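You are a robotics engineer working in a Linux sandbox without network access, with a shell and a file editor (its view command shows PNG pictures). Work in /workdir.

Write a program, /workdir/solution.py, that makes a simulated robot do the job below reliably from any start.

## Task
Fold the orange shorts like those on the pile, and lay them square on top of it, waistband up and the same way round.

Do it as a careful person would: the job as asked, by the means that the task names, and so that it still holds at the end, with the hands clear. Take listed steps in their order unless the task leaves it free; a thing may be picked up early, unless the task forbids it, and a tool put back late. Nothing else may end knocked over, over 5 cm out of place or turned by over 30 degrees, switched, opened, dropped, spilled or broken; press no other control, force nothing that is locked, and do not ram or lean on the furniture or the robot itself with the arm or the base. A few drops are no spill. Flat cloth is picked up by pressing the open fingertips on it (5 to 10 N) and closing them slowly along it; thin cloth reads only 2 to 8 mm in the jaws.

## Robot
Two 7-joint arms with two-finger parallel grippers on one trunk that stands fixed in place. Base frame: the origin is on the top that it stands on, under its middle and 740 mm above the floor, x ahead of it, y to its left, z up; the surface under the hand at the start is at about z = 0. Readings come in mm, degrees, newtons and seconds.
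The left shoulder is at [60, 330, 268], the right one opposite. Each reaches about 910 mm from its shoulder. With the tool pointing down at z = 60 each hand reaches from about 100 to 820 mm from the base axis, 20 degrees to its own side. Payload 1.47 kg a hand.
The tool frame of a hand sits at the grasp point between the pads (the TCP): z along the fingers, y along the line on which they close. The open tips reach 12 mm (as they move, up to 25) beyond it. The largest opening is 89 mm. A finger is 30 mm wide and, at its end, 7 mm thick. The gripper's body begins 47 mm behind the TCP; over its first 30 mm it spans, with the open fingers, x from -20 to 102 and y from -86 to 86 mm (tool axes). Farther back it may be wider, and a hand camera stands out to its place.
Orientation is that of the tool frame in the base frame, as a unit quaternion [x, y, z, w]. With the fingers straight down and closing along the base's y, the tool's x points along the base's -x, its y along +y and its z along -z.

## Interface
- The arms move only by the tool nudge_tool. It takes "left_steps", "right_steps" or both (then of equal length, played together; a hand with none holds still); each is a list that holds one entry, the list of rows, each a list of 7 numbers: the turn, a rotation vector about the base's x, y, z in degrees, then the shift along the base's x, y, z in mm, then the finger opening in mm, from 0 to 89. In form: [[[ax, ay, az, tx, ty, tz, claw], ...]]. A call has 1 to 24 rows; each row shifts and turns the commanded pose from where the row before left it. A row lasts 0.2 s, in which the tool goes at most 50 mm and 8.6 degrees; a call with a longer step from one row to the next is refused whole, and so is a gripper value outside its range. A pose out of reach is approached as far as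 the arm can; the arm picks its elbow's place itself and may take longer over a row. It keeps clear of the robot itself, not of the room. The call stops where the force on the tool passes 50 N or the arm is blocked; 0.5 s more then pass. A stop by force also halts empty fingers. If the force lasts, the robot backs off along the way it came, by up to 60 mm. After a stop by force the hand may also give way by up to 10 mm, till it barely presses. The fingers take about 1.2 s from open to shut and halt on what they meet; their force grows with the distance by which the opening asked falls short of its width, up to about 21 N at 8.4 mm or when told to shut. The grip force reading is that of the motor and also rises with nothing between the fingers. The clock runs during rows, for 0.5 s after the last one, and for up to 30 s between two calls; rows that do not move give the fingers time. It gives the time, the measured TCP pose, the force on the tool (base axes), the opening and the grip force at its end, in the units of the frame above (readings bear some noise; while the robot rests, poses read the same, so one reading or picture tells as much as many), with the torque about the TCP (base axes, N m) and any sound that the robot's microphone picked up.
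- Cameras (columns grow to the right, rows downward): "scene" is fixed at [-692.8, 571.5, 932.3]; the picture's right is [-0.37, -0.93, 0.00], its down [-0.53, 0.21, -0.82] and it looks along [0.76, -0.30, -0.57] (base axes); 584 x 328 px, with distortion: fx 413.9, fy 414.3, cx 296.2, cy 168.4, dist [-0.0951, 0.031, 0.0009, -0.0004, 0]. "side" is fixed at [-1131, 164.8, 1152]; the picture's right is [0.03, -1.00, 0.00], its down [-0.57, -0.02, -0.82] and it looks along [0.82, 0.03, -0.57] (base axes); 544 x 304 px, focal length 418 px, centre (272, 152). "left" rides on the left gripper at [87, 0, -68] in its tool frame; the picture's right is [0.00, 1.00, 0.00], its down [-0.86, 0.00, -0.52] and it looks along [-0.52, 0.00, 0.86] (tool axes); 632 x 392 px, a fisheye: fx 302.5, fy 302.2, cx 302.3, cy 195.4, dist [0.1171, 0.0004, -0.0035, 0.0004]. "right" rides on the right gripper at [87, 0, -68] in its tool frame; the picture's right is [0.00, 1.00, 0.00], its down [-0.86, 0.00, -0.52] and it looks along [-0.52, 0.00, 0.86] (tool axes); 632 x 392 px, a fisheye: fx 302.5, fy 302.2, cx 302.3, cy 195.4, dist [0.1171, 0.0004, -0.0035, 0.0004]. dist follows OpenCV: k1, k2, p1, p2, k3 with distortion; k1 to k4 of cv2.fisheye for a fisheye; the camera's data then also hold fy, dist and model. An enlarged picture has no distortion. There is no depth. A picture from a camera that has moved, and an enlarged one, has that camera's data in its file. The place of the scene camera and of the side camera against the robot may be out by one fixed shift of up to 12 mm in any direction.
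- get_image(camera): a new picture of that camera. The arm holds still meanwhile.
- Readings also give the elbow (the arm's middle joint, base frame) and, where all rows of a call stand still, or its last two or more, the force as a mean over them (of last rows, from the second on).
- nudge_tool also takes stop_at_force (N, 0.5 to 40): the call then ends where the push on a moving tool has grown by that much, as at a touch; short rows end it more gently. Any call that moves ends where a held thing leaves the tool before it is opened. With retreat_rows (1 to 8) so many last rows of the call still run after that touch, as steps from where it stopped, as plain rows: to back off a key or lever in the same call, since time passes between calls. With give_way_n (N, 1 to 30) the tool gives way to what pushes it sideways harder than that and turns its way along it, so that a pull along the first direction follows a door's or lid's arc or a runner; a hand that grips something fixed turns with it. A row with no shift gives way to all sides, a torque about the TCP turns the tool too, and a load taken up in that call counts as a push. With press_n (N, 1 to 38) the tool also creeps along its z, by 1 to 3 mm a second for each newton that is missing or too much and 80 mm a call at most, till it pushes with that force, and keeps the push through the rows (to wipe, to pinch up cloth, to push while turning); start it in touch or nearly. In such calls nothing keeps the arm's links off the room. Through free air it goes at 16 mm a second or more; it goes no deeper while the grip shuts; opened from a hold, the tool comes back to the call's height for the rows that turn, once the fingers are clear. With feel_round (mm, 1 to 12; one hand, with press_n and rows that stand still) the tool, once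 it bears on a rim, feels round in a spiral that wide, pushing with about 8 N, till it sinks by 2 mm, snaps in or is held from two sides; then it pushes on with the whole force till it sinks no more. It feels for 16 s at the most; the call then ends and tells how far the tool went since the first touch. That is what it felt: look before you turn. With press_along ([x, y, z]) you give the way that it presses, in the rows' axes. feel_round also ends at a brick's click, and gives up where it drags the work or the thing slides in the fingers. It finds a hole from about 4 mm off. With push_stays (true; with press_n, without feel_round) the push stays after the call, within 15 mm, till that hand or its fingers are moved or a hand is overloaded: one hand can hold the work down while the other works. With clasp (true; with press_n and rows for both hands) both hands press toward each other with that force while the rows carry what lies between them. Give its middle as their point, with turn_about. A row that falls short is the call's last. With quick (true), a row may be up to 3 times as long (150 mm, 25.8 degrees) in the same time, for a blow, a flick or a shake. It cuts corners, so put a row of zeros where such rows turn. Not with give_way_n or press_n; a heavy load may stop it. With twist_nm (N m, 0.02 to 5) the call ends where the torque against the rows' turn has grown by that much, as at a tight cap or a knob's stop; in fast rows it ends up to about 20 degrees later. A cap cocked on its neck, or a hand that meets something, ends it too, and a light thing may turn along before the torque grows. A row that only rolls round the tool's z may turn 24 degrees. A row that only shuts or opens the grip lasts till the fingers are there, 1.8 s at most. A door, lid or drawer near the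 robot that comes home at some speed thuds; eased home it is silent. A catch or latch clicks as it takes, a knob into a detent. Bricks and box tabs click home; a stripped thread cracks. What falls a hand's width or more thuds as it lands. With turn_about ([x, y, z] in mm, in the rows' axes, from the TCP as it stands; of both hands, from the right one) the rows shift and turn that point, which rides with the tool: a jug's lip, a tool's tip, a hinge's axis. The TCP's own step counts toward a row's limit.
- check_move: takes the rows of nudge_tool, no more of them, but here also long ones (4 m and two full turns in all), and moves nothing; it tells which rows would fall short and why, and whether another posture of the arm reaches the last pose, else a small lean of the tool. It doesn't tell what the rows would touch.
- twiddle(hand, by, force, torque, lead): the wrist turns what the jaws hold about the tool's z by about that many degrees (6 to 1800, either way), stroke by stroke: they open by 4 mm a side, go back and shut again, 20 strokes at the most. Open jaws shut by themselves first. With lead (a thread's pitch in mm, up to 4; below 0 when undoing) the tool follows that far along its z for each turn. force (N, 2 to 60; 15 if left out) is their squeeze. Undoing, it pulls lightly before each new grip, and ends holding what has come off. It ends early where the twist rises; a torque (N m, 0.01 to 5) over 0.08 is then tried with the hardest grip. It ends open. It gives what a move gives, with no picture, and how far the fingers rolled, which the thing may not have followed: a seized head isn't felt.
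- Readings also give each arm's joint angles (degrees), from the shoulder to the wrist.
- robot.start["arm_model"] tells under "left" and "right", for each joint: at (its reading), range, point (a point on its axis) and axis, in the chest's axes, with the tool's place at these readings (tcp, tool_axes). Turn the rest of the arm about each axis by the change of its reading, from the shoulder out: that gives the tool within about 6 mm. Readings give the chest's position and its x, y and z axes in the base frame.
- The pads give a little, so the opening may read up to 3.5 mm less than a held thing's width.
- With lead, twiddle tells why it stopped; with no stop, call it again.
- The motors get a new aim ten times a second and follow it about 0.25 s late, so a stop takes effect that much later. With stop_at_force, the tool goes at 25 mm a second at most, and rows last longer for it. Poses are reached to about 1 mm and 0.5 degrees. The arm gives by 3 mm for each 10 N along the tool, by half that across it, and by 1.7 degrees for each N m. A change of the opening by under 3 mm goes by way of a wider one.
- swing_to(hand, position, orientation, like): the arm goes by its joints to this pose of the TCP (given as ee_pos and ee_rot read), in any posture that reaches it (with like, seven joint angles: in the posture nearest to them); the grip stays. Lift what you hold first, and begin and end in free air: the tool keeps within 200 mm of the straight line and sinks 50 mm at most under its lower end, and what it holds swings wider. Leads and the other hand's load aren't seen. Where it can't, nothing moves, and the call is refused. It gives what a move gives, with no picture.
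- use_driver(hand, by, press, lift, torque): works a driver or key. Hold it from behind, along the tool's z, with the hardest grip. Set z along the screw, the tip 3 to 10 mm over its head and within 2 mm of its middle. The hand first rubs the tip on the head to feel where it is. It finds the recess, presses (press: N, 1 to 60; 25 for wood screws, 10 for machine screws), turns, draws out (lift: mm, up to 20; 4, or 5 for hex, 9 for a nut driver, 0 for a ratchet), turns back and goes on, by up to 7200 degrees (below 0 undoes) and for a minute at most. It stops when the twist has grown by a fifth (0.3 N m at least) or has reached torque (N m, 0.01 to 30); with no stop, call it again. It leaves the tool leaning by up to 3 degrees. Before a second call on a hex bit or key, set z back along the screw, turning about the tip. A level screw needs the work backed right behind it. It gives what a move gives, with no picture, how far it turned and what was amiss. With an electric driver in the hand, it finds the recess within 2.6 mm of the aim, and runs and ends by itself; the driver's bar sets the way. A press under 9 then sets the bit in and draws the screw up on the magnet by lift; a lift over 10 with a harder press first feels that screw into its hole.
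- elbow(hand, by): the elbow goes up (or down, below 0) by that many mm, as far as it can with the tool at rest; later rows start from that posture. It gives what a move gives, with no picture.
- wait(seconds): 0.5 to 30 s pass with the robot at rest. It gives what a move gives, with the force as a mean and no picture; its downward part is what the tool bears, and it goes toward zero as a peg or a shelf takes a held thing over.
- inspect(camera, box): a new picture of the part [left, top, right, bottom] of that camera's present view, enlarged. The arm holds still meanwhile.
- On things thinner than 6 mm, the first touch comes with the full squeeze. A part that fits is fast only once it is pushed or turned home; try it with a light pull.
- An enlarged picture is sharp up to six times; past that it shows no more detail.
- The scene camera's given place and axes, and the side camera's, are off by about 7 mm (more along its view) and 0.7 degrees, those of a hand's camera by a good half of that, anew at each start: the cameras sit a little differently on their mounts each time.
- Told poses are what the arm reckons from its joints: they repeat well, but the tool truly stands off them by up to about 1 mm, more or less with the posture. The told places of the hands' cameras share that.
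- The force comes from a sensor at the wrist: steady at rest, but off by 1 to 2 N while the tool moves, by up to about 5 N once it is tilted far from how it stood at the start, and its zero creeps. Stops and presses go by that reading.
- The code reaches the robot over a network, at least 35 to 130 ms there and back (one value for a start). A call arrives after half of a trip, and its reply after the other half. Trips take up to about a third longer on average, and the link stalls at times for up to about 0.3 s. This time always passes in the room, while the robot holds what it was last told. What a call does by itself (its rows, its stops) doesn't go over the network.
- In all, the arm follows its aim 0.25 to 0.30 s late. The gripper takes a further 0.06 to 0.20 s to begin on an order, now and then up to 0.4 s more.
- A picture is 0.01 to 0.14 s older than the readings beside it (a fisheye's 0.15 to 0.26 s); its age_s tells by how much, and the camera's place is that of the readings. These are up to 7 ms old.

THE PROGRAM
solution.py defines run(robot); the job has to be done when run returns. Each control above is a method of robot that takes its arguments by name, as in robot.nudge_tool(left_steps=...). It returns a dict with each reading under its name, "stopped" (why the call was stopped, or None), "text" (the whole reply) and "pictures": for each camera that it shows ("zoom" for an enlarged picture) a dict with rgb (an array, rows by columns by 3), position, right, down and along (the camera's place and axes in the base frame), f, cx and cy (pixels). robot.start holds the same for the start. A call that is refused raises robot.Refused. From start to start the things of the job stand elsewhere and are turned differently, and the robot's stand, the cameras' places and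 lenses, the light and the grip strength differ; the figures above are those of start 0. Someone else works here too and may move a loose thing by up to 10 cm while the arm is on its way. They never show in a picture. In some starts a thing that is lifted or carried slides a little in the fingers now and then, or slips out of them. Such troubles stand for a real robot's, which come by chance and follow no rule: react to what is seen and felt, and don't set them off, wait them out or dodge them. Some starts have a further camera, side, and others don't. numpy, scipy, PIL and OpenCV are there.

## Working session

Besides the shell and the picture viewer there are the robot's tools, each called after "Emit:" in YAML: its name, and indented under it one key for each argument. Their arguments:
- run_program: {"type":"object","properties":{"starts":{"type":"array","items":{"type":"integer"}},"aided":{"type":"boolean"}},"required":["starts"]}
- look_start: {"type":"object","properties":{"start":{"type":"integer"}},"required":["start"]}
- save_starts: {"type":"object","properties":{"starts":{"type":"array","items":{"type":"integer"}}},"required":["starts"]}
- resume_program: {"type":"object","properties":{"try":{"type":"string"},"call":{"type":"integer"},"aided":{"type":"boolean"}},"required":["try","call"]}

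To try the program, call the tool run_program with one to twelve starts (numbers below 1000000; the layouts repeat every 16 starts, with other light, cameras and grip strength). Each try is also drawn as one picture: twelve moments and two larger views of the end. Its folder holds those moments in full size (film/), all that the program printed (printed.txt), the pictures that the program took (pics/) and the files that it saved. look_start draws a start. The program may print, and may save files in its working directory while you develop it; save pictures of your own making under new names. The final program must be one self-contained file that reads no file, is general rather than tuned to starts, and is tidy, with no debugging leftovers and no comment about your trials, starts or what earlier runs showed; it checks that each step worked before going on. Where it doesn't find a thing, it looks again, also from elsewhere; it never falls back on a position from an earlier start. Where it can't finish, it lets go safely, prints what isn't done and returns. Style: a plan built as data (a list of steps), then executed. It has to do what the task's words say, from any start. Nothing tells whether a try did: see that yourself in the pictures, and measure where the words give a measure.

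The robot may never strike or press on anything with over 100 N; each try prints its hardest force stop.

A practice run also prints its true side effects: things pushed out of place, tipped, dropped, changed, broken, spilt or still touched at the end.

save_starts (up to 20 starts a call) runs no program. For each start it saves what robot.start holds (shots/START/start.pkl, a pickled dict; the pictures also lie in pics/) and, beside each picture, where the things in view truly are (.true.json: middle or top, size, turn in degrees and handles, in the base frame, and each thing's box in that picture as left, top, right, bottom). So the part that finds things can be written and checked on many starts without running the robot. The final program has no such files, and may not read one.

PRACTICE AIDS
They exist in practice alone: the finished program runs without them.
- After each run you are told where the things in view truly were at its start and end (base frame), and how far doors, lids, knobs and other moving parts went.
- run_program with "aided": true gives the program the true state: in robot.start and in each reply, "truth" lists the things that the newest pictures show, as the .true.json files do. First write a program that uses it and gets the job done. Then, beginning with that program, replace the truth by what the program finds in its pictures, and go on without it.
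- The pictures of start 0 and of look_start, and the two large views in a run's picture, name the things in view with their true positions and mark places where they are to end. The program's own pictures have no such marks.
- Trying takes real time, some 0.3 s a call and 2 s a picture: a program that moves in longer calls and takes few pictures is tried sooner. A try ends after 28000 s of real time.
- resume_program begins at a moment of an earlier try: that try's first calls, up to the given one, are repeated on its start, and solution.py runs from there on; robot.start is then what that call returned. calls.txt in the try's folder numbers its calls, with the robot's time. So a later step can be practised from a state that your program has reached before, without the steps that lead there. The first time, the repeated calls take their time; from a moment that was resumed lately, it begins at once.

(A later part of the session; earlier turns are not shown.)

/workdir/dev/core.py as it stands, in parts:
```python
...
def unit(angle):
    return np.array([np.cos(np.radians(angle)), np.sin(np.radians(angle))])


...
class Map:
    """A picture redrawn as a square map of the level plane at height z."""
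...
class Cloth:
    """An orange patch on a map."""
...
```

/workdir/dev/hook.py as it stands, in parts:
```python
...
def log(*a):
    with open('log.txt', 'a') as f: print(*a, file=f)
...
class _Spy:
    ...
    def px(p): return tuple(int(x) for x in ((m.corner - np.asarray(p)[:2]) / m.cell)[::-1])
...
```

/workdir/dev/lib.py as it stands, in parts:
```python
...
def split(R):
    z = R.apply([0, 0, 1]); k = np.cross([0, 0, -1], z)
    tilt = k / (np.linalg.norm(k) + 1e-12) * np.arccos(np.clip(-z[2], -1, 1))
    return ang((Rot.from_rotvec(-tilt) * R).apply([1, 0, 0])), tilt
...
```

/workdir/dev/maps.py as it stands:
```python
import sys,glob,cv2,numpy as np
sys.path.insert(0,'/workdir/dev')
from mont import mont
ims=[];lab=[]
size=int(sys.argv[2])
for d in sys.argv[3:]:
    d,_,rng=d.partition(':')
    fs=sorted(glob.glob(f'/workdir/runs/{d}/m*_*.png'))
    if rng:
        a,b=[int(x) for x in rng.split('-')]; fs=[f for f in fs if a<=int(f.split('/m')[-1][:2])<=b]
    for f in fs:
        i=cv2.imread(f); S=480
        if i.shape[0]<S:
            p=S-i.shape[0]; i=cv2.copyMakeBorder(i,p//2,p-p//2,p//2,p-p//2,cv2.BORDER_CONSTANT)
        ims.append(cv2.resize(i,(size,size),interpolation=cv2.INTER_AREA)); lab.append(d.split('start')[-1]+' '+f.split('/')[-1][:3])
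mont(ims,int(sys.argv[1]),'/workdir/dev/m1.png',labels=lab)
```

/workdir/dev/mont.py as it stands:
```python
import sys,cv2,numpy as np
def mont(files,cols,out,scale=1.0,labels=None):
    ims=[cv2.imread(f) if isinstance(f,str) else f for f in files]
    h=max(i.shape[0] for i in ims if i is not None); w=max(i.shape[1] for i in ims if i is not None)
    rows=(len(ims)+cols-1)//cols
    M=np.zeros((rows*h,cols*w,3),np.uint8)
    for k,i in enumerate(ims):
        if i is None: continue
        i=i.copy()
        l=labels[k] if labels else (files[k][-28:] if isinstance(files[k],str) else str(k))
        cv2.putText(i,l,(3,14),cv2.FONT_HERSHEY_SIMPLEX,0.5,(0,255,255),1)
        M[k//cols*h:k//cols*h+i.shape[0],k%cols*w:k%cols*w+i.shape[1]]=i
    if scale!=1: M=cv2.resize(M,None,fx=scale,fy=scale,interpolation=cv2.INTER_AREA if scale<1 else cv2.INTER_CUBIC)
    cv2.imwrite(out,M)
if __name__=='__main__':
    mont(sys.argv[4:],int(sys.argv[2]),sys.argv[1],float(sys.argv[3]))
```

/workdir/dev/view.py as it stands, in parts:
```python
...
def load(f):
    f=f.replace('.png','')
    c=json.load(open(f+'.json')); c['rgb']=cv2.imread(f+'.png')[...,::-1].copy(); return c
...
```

View /workdir/dev/m1.png

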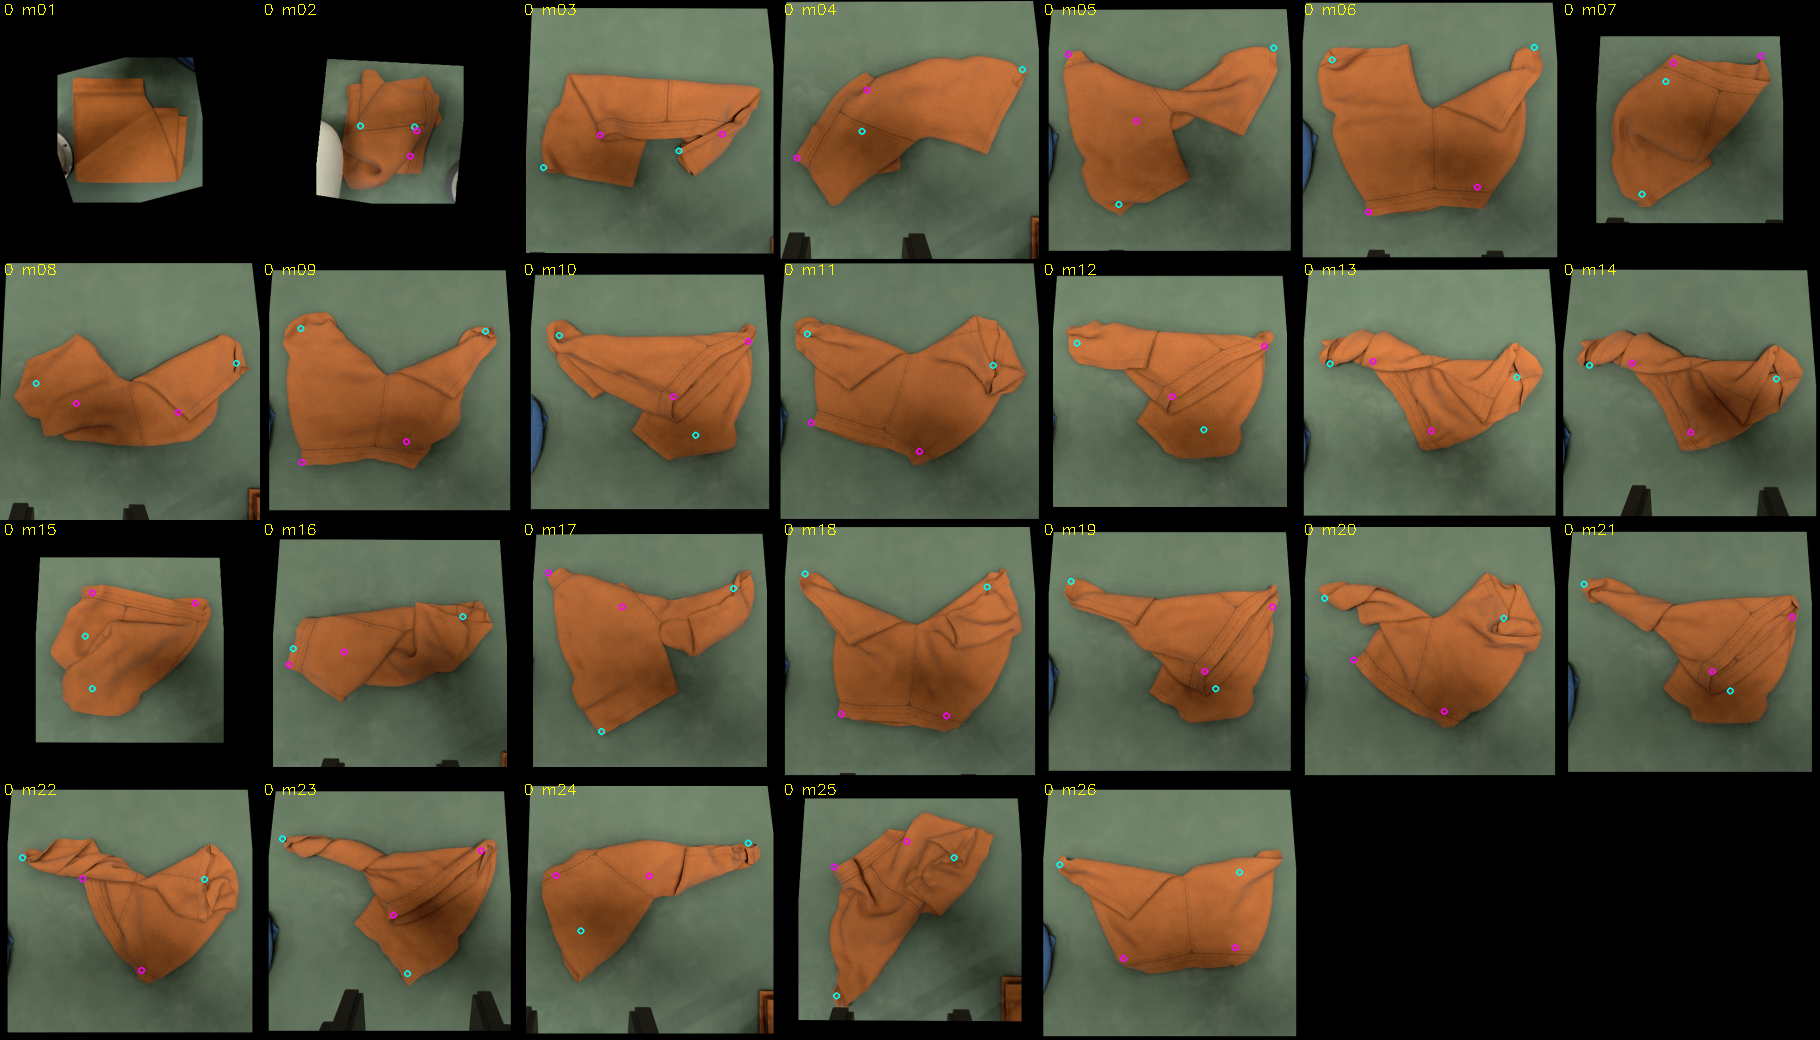

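```bash
cd /workdir; python3 dev/maps.py 8 240 016_start1:2-33; cp dev/m1.png dev/m2.png; python3 dev/maps.py 8 240 016_start4:2-35; cp dev/m1.png dev/m3.png; python3 dev/maps.py 8 240 016_start6:2-16 016_start9:2-14 016_start13:2-14
```

```text
(no output)
```

View /workdir/dev/m2.png

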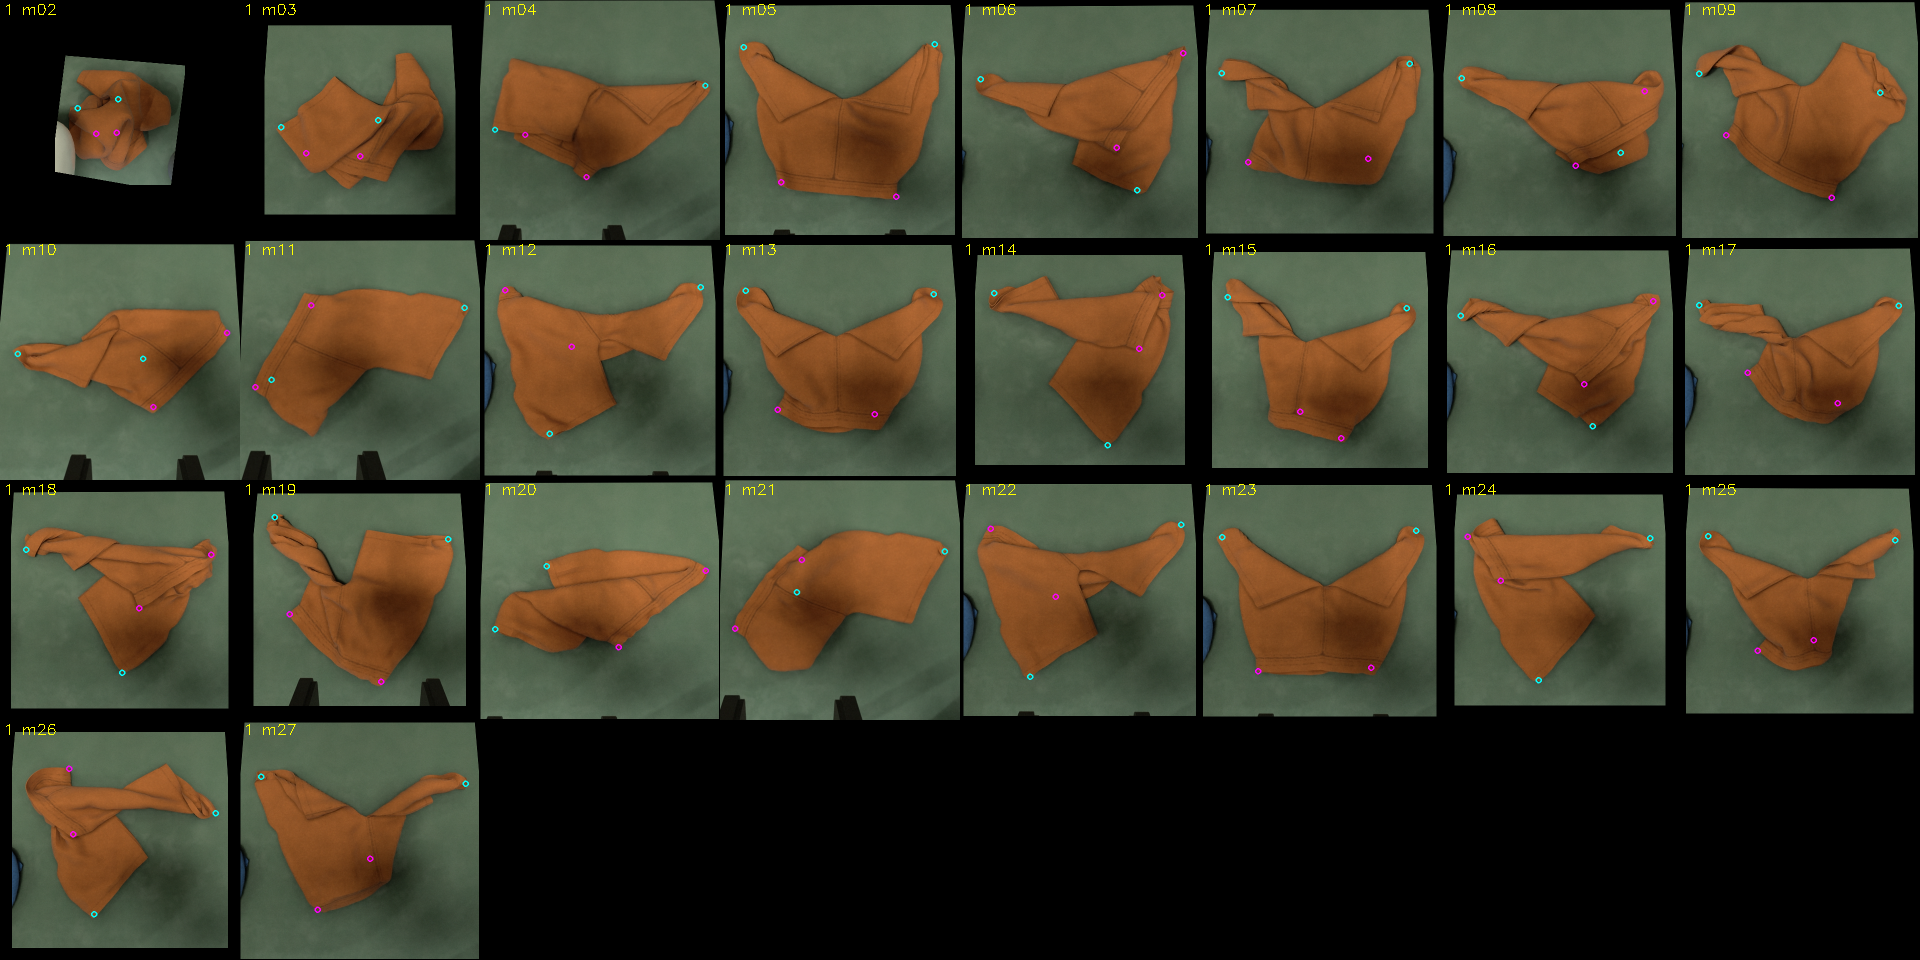

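View /workdir/dev/m3.png

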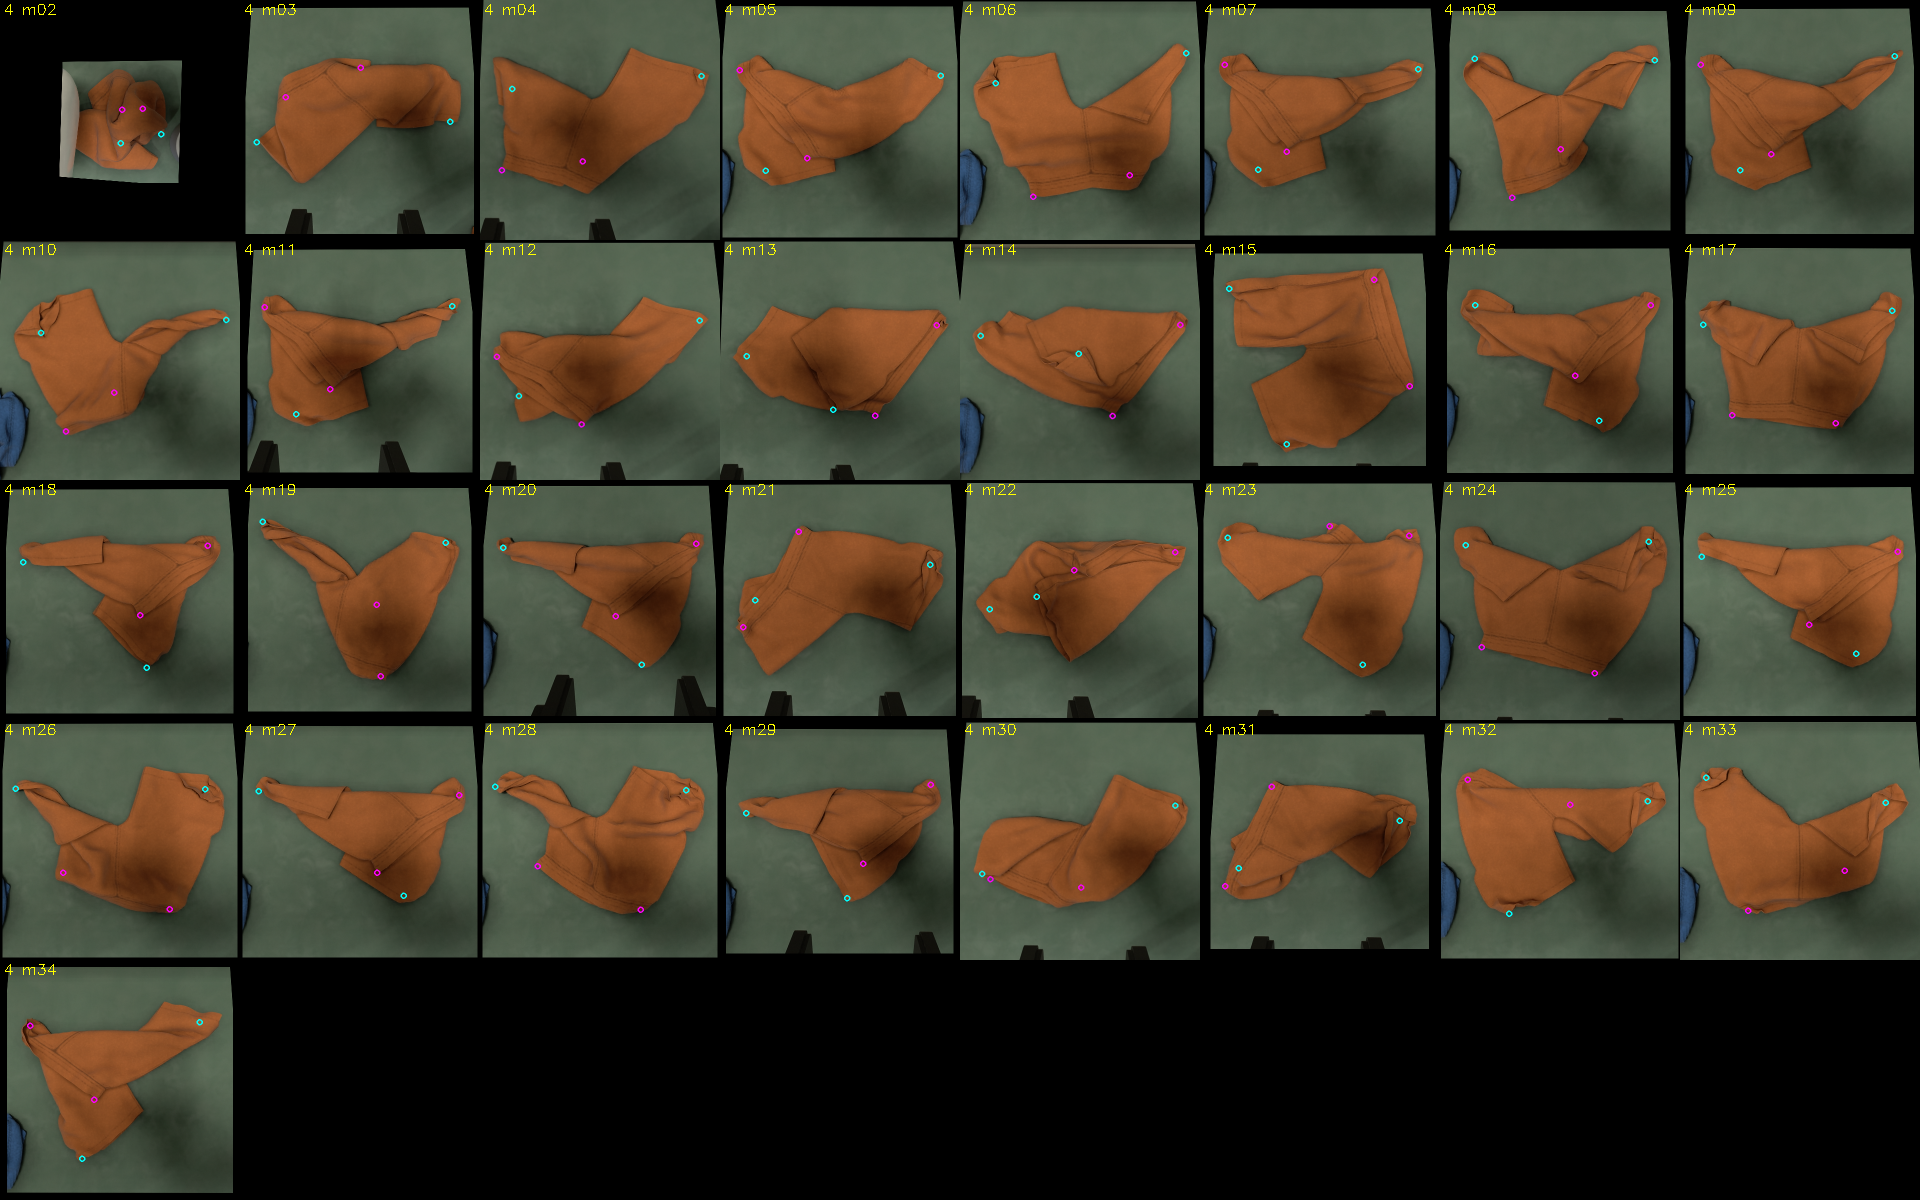

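View /workdir/dev/m1.png

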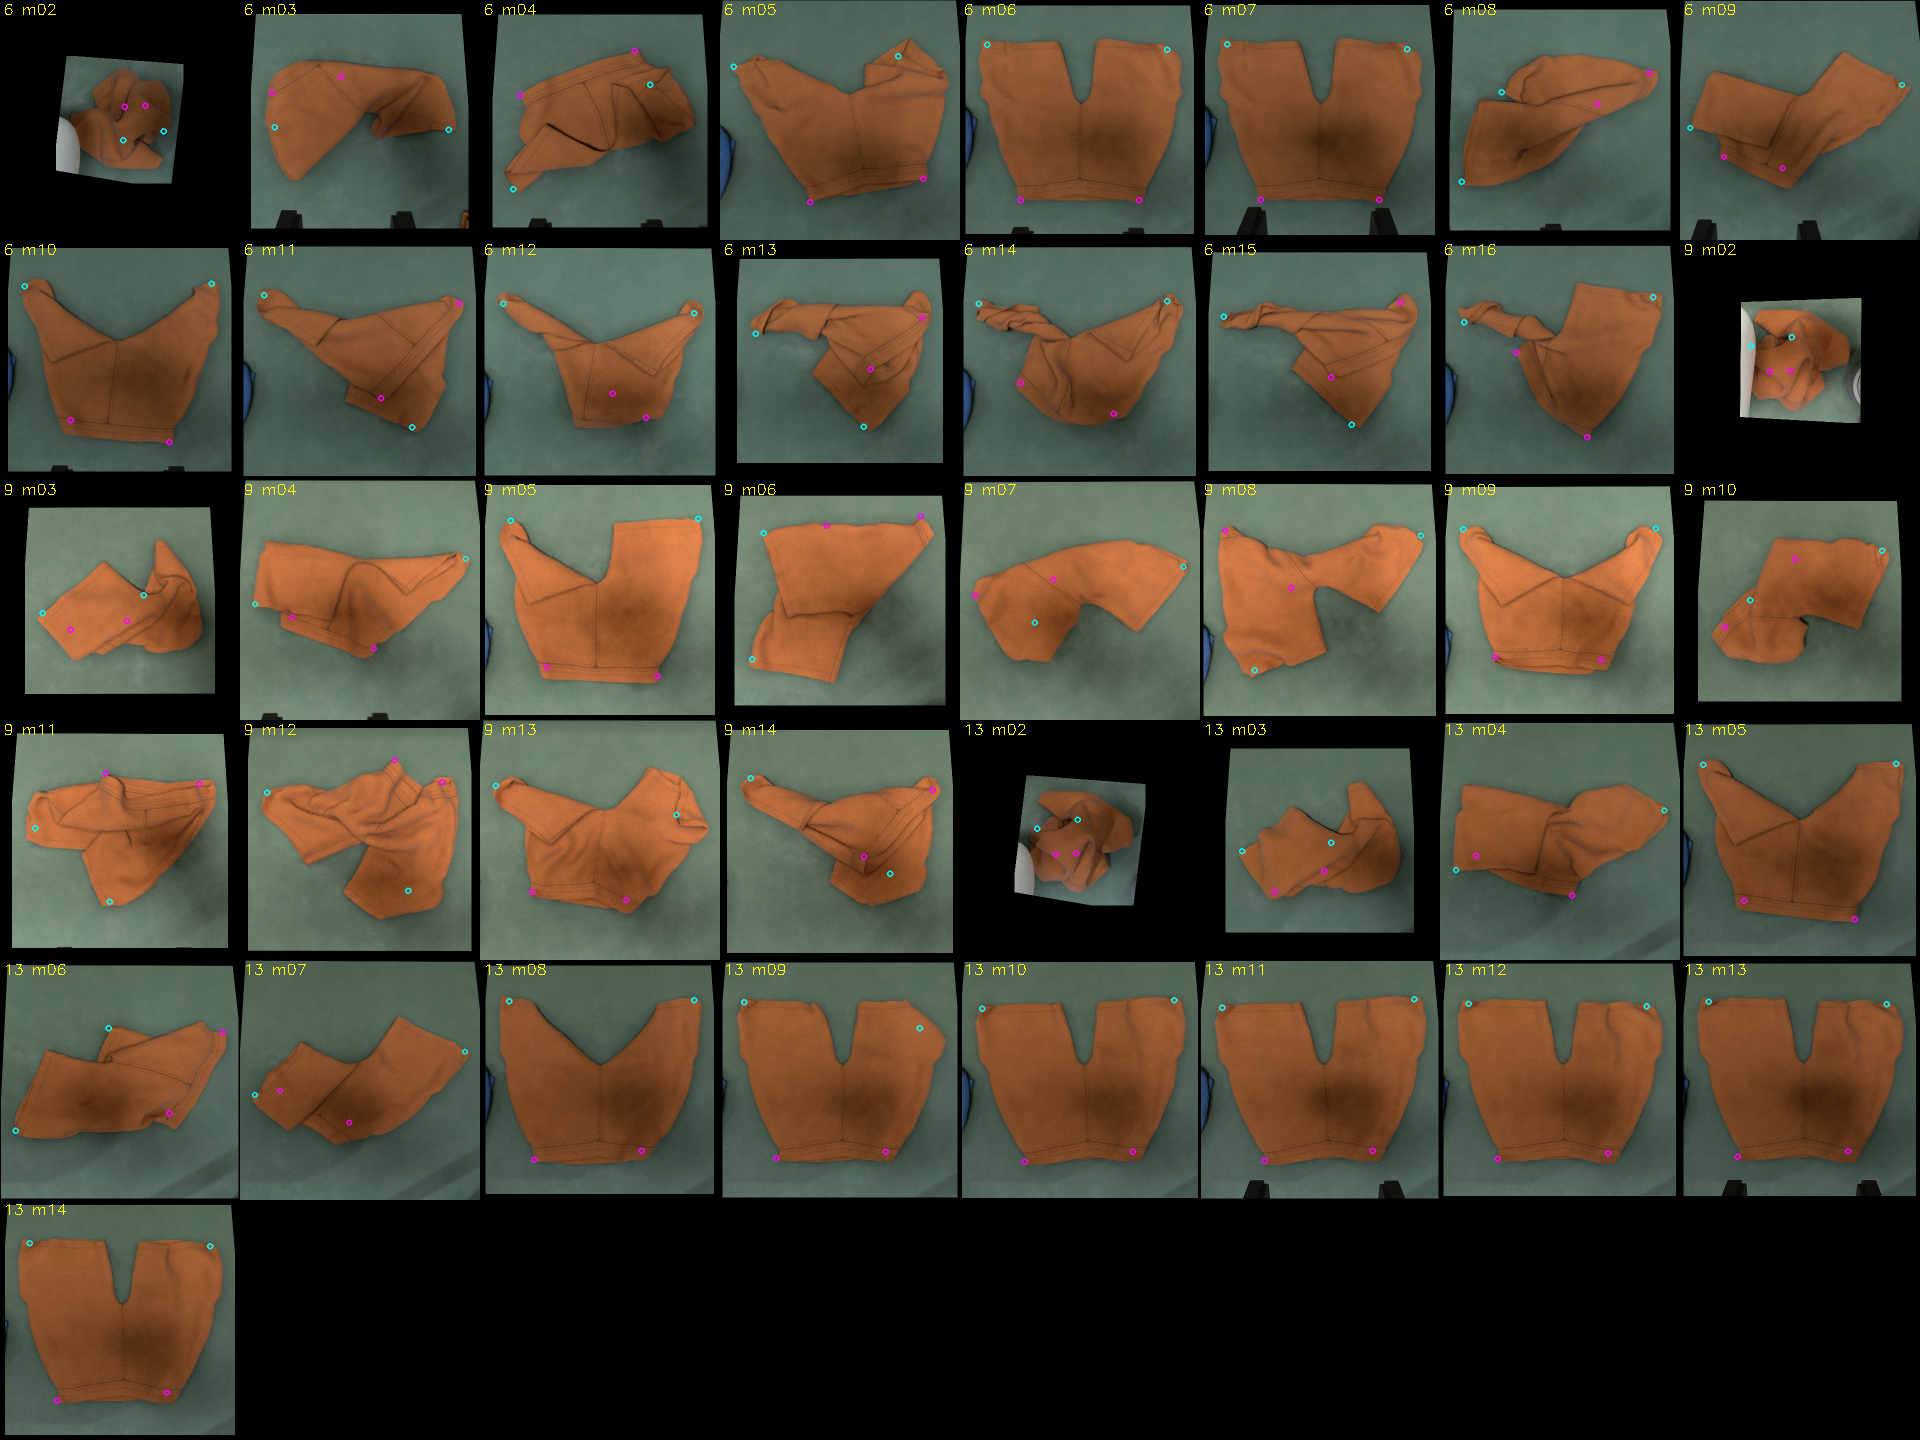

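```bash
cd /workdir; for s in 0 6 9 13; do echo == $s; grep -A9 '^## lay them flat' runs/016_start$s/log.txt | grep -v -E 'swing|fit|^--|seen' | sed -E 's/ q\[[^]]*\]//g' | cut -c1-230; done
```

```text
== 0
## lay them flat t=121 real=1058 call=55
   58 nudge t=129 l[258,29,32] F[0,0,0] w35.7 r[272,-143,32] F[0,0,0] w35.7 
   59 nudge t=136 l[273,28,30] F[-2,-1,7] w6.3 r[288,-142,26] F[-2,0,7] w6.9 
   60 nudge t=137 l[282,29,74] F[1,-2,4] w2.4 r[294,-142,71] F[2,4,4] w0.0 STOP stopped in row 3 (right hand): the held thing left the tool; the commanded pose is now the measured one
!!  Trouble('the cloth slipped out of the fingers')
 > recover
   61 nudge t=140 r[292,-144,203] F[0,0,0] w44.7 
== 6
## lay them flat t=98 real=806 call=49
   52 nudge t=103 r[333,-222,226] F[0,0,0] w35.7 
   53 nudge t=105 l[293,-24,31] F[0,0,0] w36.3 r[332,-221,32] F[0,0,0] w35.7 
   54 nudge t=108 l[310,-23,28] F[0,0,6] w2.7 r[351,-217,30] F[0,1,7] w3.3 
   55 nudge t=111 l[384,36,410] F[0,0,-1] w2.4 r[383,-165,411] F[0,0,0] w2.7 
   56 nudge t=114 l[384,37,410] F[0,0,-1] w2.4 r[383,-165,412] F[0,0,0] w2.7 
   57 nudge t=119 l[256,36,34] F[1,0,0] w2.4 r[254,-165,34] F[0,0,0] w2.7 
## lay them flat t=135 real=1060 call=70
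   73 nudge t=142 l[250,42,31] F[0,0,0] w35.7 r[244,-167,33] F[0,0,0] w36.0 
   74 nudge t=149 l[266,40,28] F[-2,0,7] w8.1 r[261,-166,28] F[-2,0,7] w6.3 
   75 nudge t=150 l[278,40,128] F[0,0,0] w0.0 r[272,-168,127] F[0,0,-1] w2.4 STOP stopped in row 4 (left hand): the held thing left the tool; the commanded pose is now the measured one
!!  Trouble('the cloth slipped out of the fingers')
 > recover
   76 nudge t=153 l[277,42,203] F[0,0,-1] w44.7 
== 9
## lay them flat t=97 real=833 call=45
   48 nudge t=106 l[248,28,31] F[-1,0,0] w36.0 r[242,-161,31] F[0,0,0] w35.3 
   49 nudge t=113 l[265,27,27] F[-3,0,7] w6.3 r[259,-160,32] F[1,0,8] w2.8 
   50 nudge t=114 l[277,26,122] F[1,-2,2] w0.0 r[269,-158,121] F[0,0,1] w2.1 STOP stopped in row 4 (left hand): the held thing left the tool; the commanded pose is now the measured one
!!  Trouble('the cloth slipped out of the fingers')
 > recover
   51 nudge t=116 l[275,29,201] F[0,0,-1] w45.1 
## lay them flat t=659 real=4952 call=276
   279 nudge t=666 l[276,50,31] F[-1,-1,-1] w35.7 r[267,-148,32] F[0,0,1] w35.7 
   280 nudge t=672 l[293,47,27] F[0,1,7] w2.4 r[284,-147,30] F[-2,0,7] w5.6 
   281 nudge t=675 l[384,35,412] F[0,-1,-2] w2.1 r[385,-164,414] F[0,0,0] w5.2 
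   282 nudge t=678 l[384,35,411] F[0,-1,-2] w2.1 r[384,-163,413] F[0,0,0] w5.2 
   283 nudge t=684 l[255,35,33] F[0,-1,-1] w2.1 r[255,-162,35] F[1,0,4] w3.5 
   284 nudge t=686 l[248,35,184] F[0,0,-1] w31.8 r[248,-163,183] F[0,0,0] w31.5 
== 13
## lay them flat t=94 real=782 call=45
   48 nudge t=101 l[272,42,32] F[1,0,0] w36.0 r[250,-156,32] F[0,0,0] w36.0 
   49 nudge t=108 l[288,38,27] F[-1,0,7] w7.2 r[267,-156,29] F[-1,-1,9] w6.5 
   50 nudge t=109 l[299,36,130] F[2,-2,5] w0.0 r[278,-157,129] F[0,2,1] w2.0 STOP stopped in row 4 (left hand): the held thing left the tool; the commanded pose is now the measured one
!!  Trouble('the cloth slipped out of the fingers')
 > recover
   51 nudge t=111 l[296,40,201] F[0,0,0] w44.5 
## lay them flat t=176 real=1484 call=81
   84 nudge t=184 l[240,48,32] F[0,0,-1] w35.6 r[243,-134,32] F[0,0,-1] w36.0 
   85 nudge t=191 l[258,47,28] F[-1,0,6] w2.3 r[260,-132,35] F[1,1,6] w2.0 
   86 nudge t=195 l[384,26,412] F[0,0,-1] w2.0 r[382,-157,412] F[0,0,-1] w2.0 
   87 nudge t=198 l[384,26,412] F[0,0,-1] w2.0 r[383,-157,412] F[0,0,-2] w2.0 
   88 nudge t=203 l[254,26,33] F[0,0,0] w2.0 r[254,-157,34] F[0,0,1] w2.0 
   89 nudge t=205 l[248,26,183] F[0,0,-1] w32.0 r[248,-157,183] F[0,0,-1] w32.0 
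## lay them flat t=251 real=1986 call=113
   116 nudge t=258 l[239,29,31] F[0,-1,0] w35.6 r[245,-166,32] F[-1,0,-1] w36.0 
   117 nudge t=265 l[254,28,28] F[-1,0,8] w6.8 r[262,-164,27] F[-1,-1,7] w2.0 
   118 nudge t=268 l[385,33,411] F[0,0,-1] w2.0 r[384,-163,412] F[0,0,-2] w2.0 
   119 nudge t=270 l[384,33,411] F[0,-1,-1] w2.0 r[384,-163,412] F[0,0,-2] w2.0 
   120 nudge t=275 l[256,32,34] F[1,0,2] w2.0 r[255,-163,34] F[0,0,-1] w2.0 
   121 nudge t=277 l[250,33,183] F[0,0,0] w32.0 r[248,-162,184] F[0,0,-2] w32.0 
## lay them flat t=291 real=2229 call=133
   136 nudge t=298 l[249,33,32] F[0,0,0] w36.0 r[244,-165,32] F[-1,0,-1] w36.0 
   137 nudge t=305 l[264,31,27] F[-2,0,7] w6.5 r[261,-164,27] F[-1,0,7] w2.0 
   138 nudge t=307 l[385,34,411] F[0,0,-1] w3.2 r[384,-164,412] F[-1,0,-2] w2.0 
   139 nudge t=310 l[385,34,411] F[0,0,-1] w3.2 r[385,-164,412] F[0,0,-2] w2.0 
   140 nudge t=315 l[255,34,33] F[0,0,0] w3.2 r[254,-164,34] F[0,0,0] w2.0 
   141 nudge t=317 l[248,34,183] F[0,0,-1] w32.0 r[248,-164,184] F[0,0,-1] w32.0 
```

```bash
cd /workdir; cat > dev/ridge.py <<'E'
import sys,cv2,numpy as np
sys.path.insert(0,'/workdir/dev')
from mont import mont
from scipy import ndimage
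ims=[];lab=[]
for a in sys.argv[1:]:
    s,m=a.split(':'); d=np.load(f'/workdir/runs/016_start{s}/m{int(m):02d}.npz')
    g=np.log(d['rgb'][...,0].astype(float)*.7+d['rgb'][...,1]*.3+3)
    sg=1.3
    xx,yy,xy=[ndimage.gaussian_filter(g,sg,order=o) for o in((2,0),(0,2),(1,1))]
    l=(xx+yy)/2+np.hypot((xx-yy)/2,xy)
    r=np.clip(l*255/0.03,0,255).astype(np.uint8)*d['mask']
    ims+= [d['rgb'][...,::-1].copy(),cv2.cvtColor(r,cv2.COLOR_GRAY2BGR)]; lab+=[a,a]
mont(ims,4,'/workdir/dev/m1.png',0.9,labels=lab)
E
python3 dev/ridge.py 0:6 4:6 9:5 13:5 4:15 1:11
```

```text
(no output)
```

View /workdir/dev/m1.png

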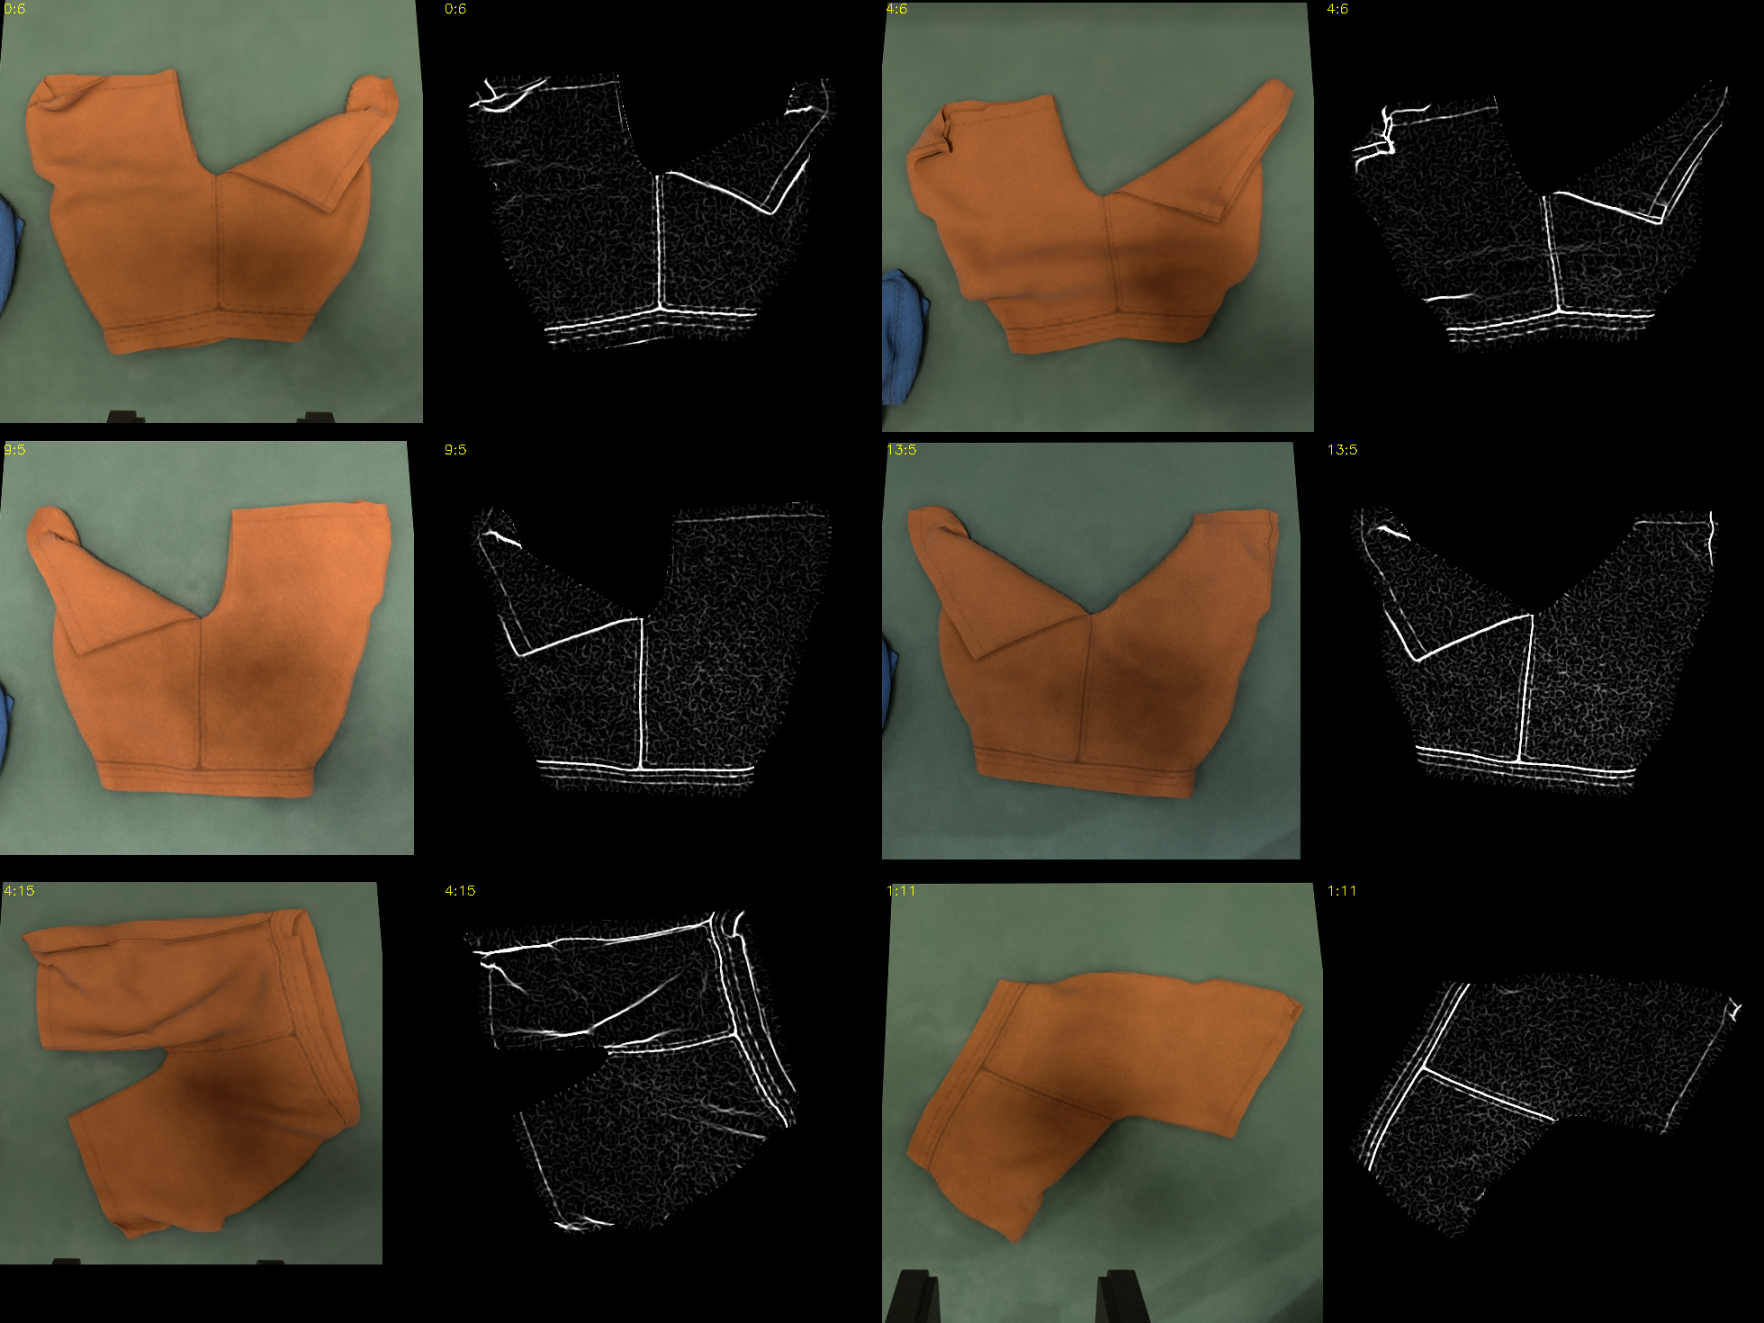

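```bash
cd /workdir; cat > dev/prof.py <<'E'
import sys,cv2,numpy as np
from scipy import ndimage
np.set_printoptions(linewidth=250)
for s,m,col in ((9,5,170),(13,5,260),(6,6,170),(4,6,200),(1,23,170),(0,18,170)):
    d=np.load(f'/workdir/runs/016_start{s}/m{int(m):02d}.npz')
    g=np.log(d['rgb'][...,0].astype(float)*.7+d['rgb'][...,1]*.3+3)
    r=ndimage.gaussian_filter(g,(1.3,4),order=(2,0))
    e=np.nonzero(d['mask'][:,col])[0].max()
    print(s,np.round(r[e:e-45:-1,col]*1000).astype(int).tolist(), 'noise',np.round(r[e-60:e-120:-1,col].std()*1000,1))
E
python3 dev/prof.py; cat dev/kin.py | head -60
```

```text
9 [-48, -40, -19, -6, -2, -1, 0, 0, -3, -6, -6, -2, 5, 11, 8, 0, -7, -10, -11, -10, -4, 9, 15, 6, -12, -22, -18, 1, 28, 36, 14, -12, -21, -15, -5, 5, 8, 2, -4, -5, -3, -1, 0, 0, -2] noise 1.7
13 [-77, -54, -18, -5, -6, -2, 4, 4, 0, -6, -11, -9, 2, 15, 16, 5, -6, -9, -8, -10, -10, -1, 14, 14, -5, -24, -31, -13, 28, 51, 24, -17, -26, -11, 0, 1, 2, 2, 0, -3, -5, -4, -1, 1, 1] noise 3.0
6 [-9, -10, -19, -26, -20, -9, -3, -2, -1, 1, 1, 0, -3, -6, -7, -1, 5, 8, 6, 2, -5, -9, -8, -4, 3, 5, -3, -13, -20, -9, 21, 37, 16, -12, -18, -10, -2, 4, 6, -1, -7, -6, -2, 0, 0] noise 1.9
4 [-47, -42, -23, -10, -5, -4, -2, -1, 0, -2, -6, -6, 3, 14, 13, 1, -7, -10, -10, -7, -1, 7, 7, -8, -19, -14, 2, 22, 34, 16, -15, -22, -7, 5, 3, -2, -4, -4, -3, -2, -1, 1, 0, -3, -7] noise 1.8
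1 [-38, -45, -14, 17, 18, -6, -21, -15, -6, -1, 0, -1, -4, -5, -4, -5, -6, -1, 10, 13, 6, -4, -7, -8, -8, -2, 7, 7, -6, -22, -21, 3, 29, 34, 14, -13, -24, -12, 10, 15, 1, -9, -9, -8, -6] noise 2.0
0 [-29, 8, 31, 4, -33, -33, -14, -5, -2, 0, 2, 1, -4, -11, -12, -3, 11, 16, 8, -3, -10, -12, -10, -4, 6, 12, 1, -17, -25, -7, 27, 40, 16, -15, -24, -10, 6, 9, 0, -7, -7, -3, 1, 1, -1] noise 1.7
import sys,pickle; sys.path.insert(0,'/workdir/dev')
from lib import *
S=pickle.load(open('/workdir/shots/0/start.pkl','rb'))
K={h:Kin(S,h) for h in ('left','right')}
def step(k,q,p,R,it=8):
    for _ in range(it):
        t,Rt,pts,axs=k.fk(q)
        e=np.r_[(p-t)/300,(R*Rt.inv()).as_rotvec()]
        if np.linalg.norm(e)<1e-3: break
        J=np.r_[np.cross(axs,t-pts).T/300,axs.T]
        mid=k.rng.mean(1);half=(k.rng[:,1]-k.rng[:,0])/2
        w=1/(1+20*np.abs((q-mid)/half)**12)
        Jw=J*w
        dq=w*(Jw.T@np.linalg.solve(Jw@Jw.T+1e-3*np.eye(6),e))
        q=np.clip(q+np.degrees(np.clip(dq,-.2,.2)),k.rng[:,0],k.rng[:,1])
    return q
def track(h,q,ways,quiet=False):
    k=K[h];q=np.array(q,float);p0,R0,_,_=k.fk(q)
    for name,p,R in ways:
        p=np.array(p,float);rv=(R*R0.inv()).as_rotvec();n=int(max(np.linalg.norm(p-p0)/40,np.linalg.norm(rv)/.14,1))+1;worst=0;mm=999
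        for i in range(1,n+1):
            pi=p0+(p-p0)*i/n;q=step(k,q,pi,Rot.from_rotvec(rv*i/n)*R0);worst=max(worst,np.linalg.norm(k.fk(q)[0]-pi));mm=min(mm,np.minimum(q-k.rng[:,0],k.rng[:,1]-q).min())
        p0,R0=p,R;pts=k.fk(q)[2]
        if not quiet: print(f'{h[0]} {name:10s} err {worst:4.0f} marg {mm:3.0f} q',np.round(q).astype(int).tolist(),'elbow',pts[3].round().astype(int).tolist(),'wrist',pts[5].round().astype(int).tolist())
    return q
```

```bash
cd /workdir; cat > dev/band.py <<'E'
import sys,glob,cv2,numpy as np,time
sys.path.insert(0,'/workdir/dev')
from core import *
from mont import mont
def loadmap(f):
    d=np.load(f); m=Map.__new__(Map); m.rgb=d['rgb']; m.seen=d['seen']; m.corner=d['corner']; m.cell=float(d['cell'])
    return Cloth(m,d['mask']),d['truth']
def stitches(self):
    grey = np.log(self.map.rgb[..., :2].astype(np.float32) @ np.float32([0.7, 0.3]) + 3)
    inside = ndimage.binary_erosion(self.mask, iterations=3)
    n = len(grey)
    big = int(1.42 * n)
    points, ways = [], []
    for angle in range(0, 180, 10):
        turn = cv2.getRotationMatrix2D((n / 2, n / 2), angle, 1) + [[0, 0, (big - n) / 2]] * 2
        within = cv2.warpAffine(inside.astype(np.uint8), turn, (big, big)) > 0
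        lines = ndimage.gaussian_filter(cv2.warpAffine(grey, turn, (big, big), flags=cv2.INTER_CUBIC), (1.3, 5), order=(2, 0))
        for sign in (1, -1):
            seam, second, between, third, beyond = (np.roll(lines, -sign * d, 0) for d in (0, 7, 11, 16, 20))
            score = np.minimum.reduce([seam / 2, second - between, third - between, third - beyond])
            found = np.argwhere((score > 0.008) & within & np.roll(within, -sign * 20, 0))
            cells = cv2.transform(found[None, :, ::-1].astype(float), cv2.invertAffineTransform(turn))[0, :, ::-1] if len(found) else np.zeros((0,2))
            points.append(self.map.xy(cells)); ways.append(np.tile(-sign * unit(-angle), (len(found), 1)))
    return np.concatenate(points), np.concatenate(ways)
if __name__=='__main__':
    ims=[];lab=[]
    for a in sys.argv[1:]:
        s,_,rng=a.partition(':'); lo,hi=[int(x) for x in rng.split('-')]
        for k in range(lo,hi+1):
            try: c,t=loadmap(f'/workdir/runs/{s}/m{k:02d}.npz')
            except FileNotFoundError: continue
            t0=time.time(); p,w=stitches(c); dt=time.time()-t0
            im=c.map.rgb[...,::-1].copy(); px=lambda q:tuple(int(x) for x in ((c.map.corner-q)/c.map.cell)[::-1])
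            for q,v in zip(p,w): cv2.circle(im,px(q),1,(255,255,0),-1); cv2.circle(im,px(q+29*v),1,(255,0,255),-1)
            ims.append(cv2.resize(im,(240,240),interpolation=cv2.INTER_AREA)); lab.append(f'{s[-2:]} {k} {len(p)} {dt:.1f}')
    mont(ims,8,'/workdir/dev/m1.png',labels=lab)
E
python3 dev/band.py 016_start4:1-24 016_start6:1-16
```

```text
(no output)
```

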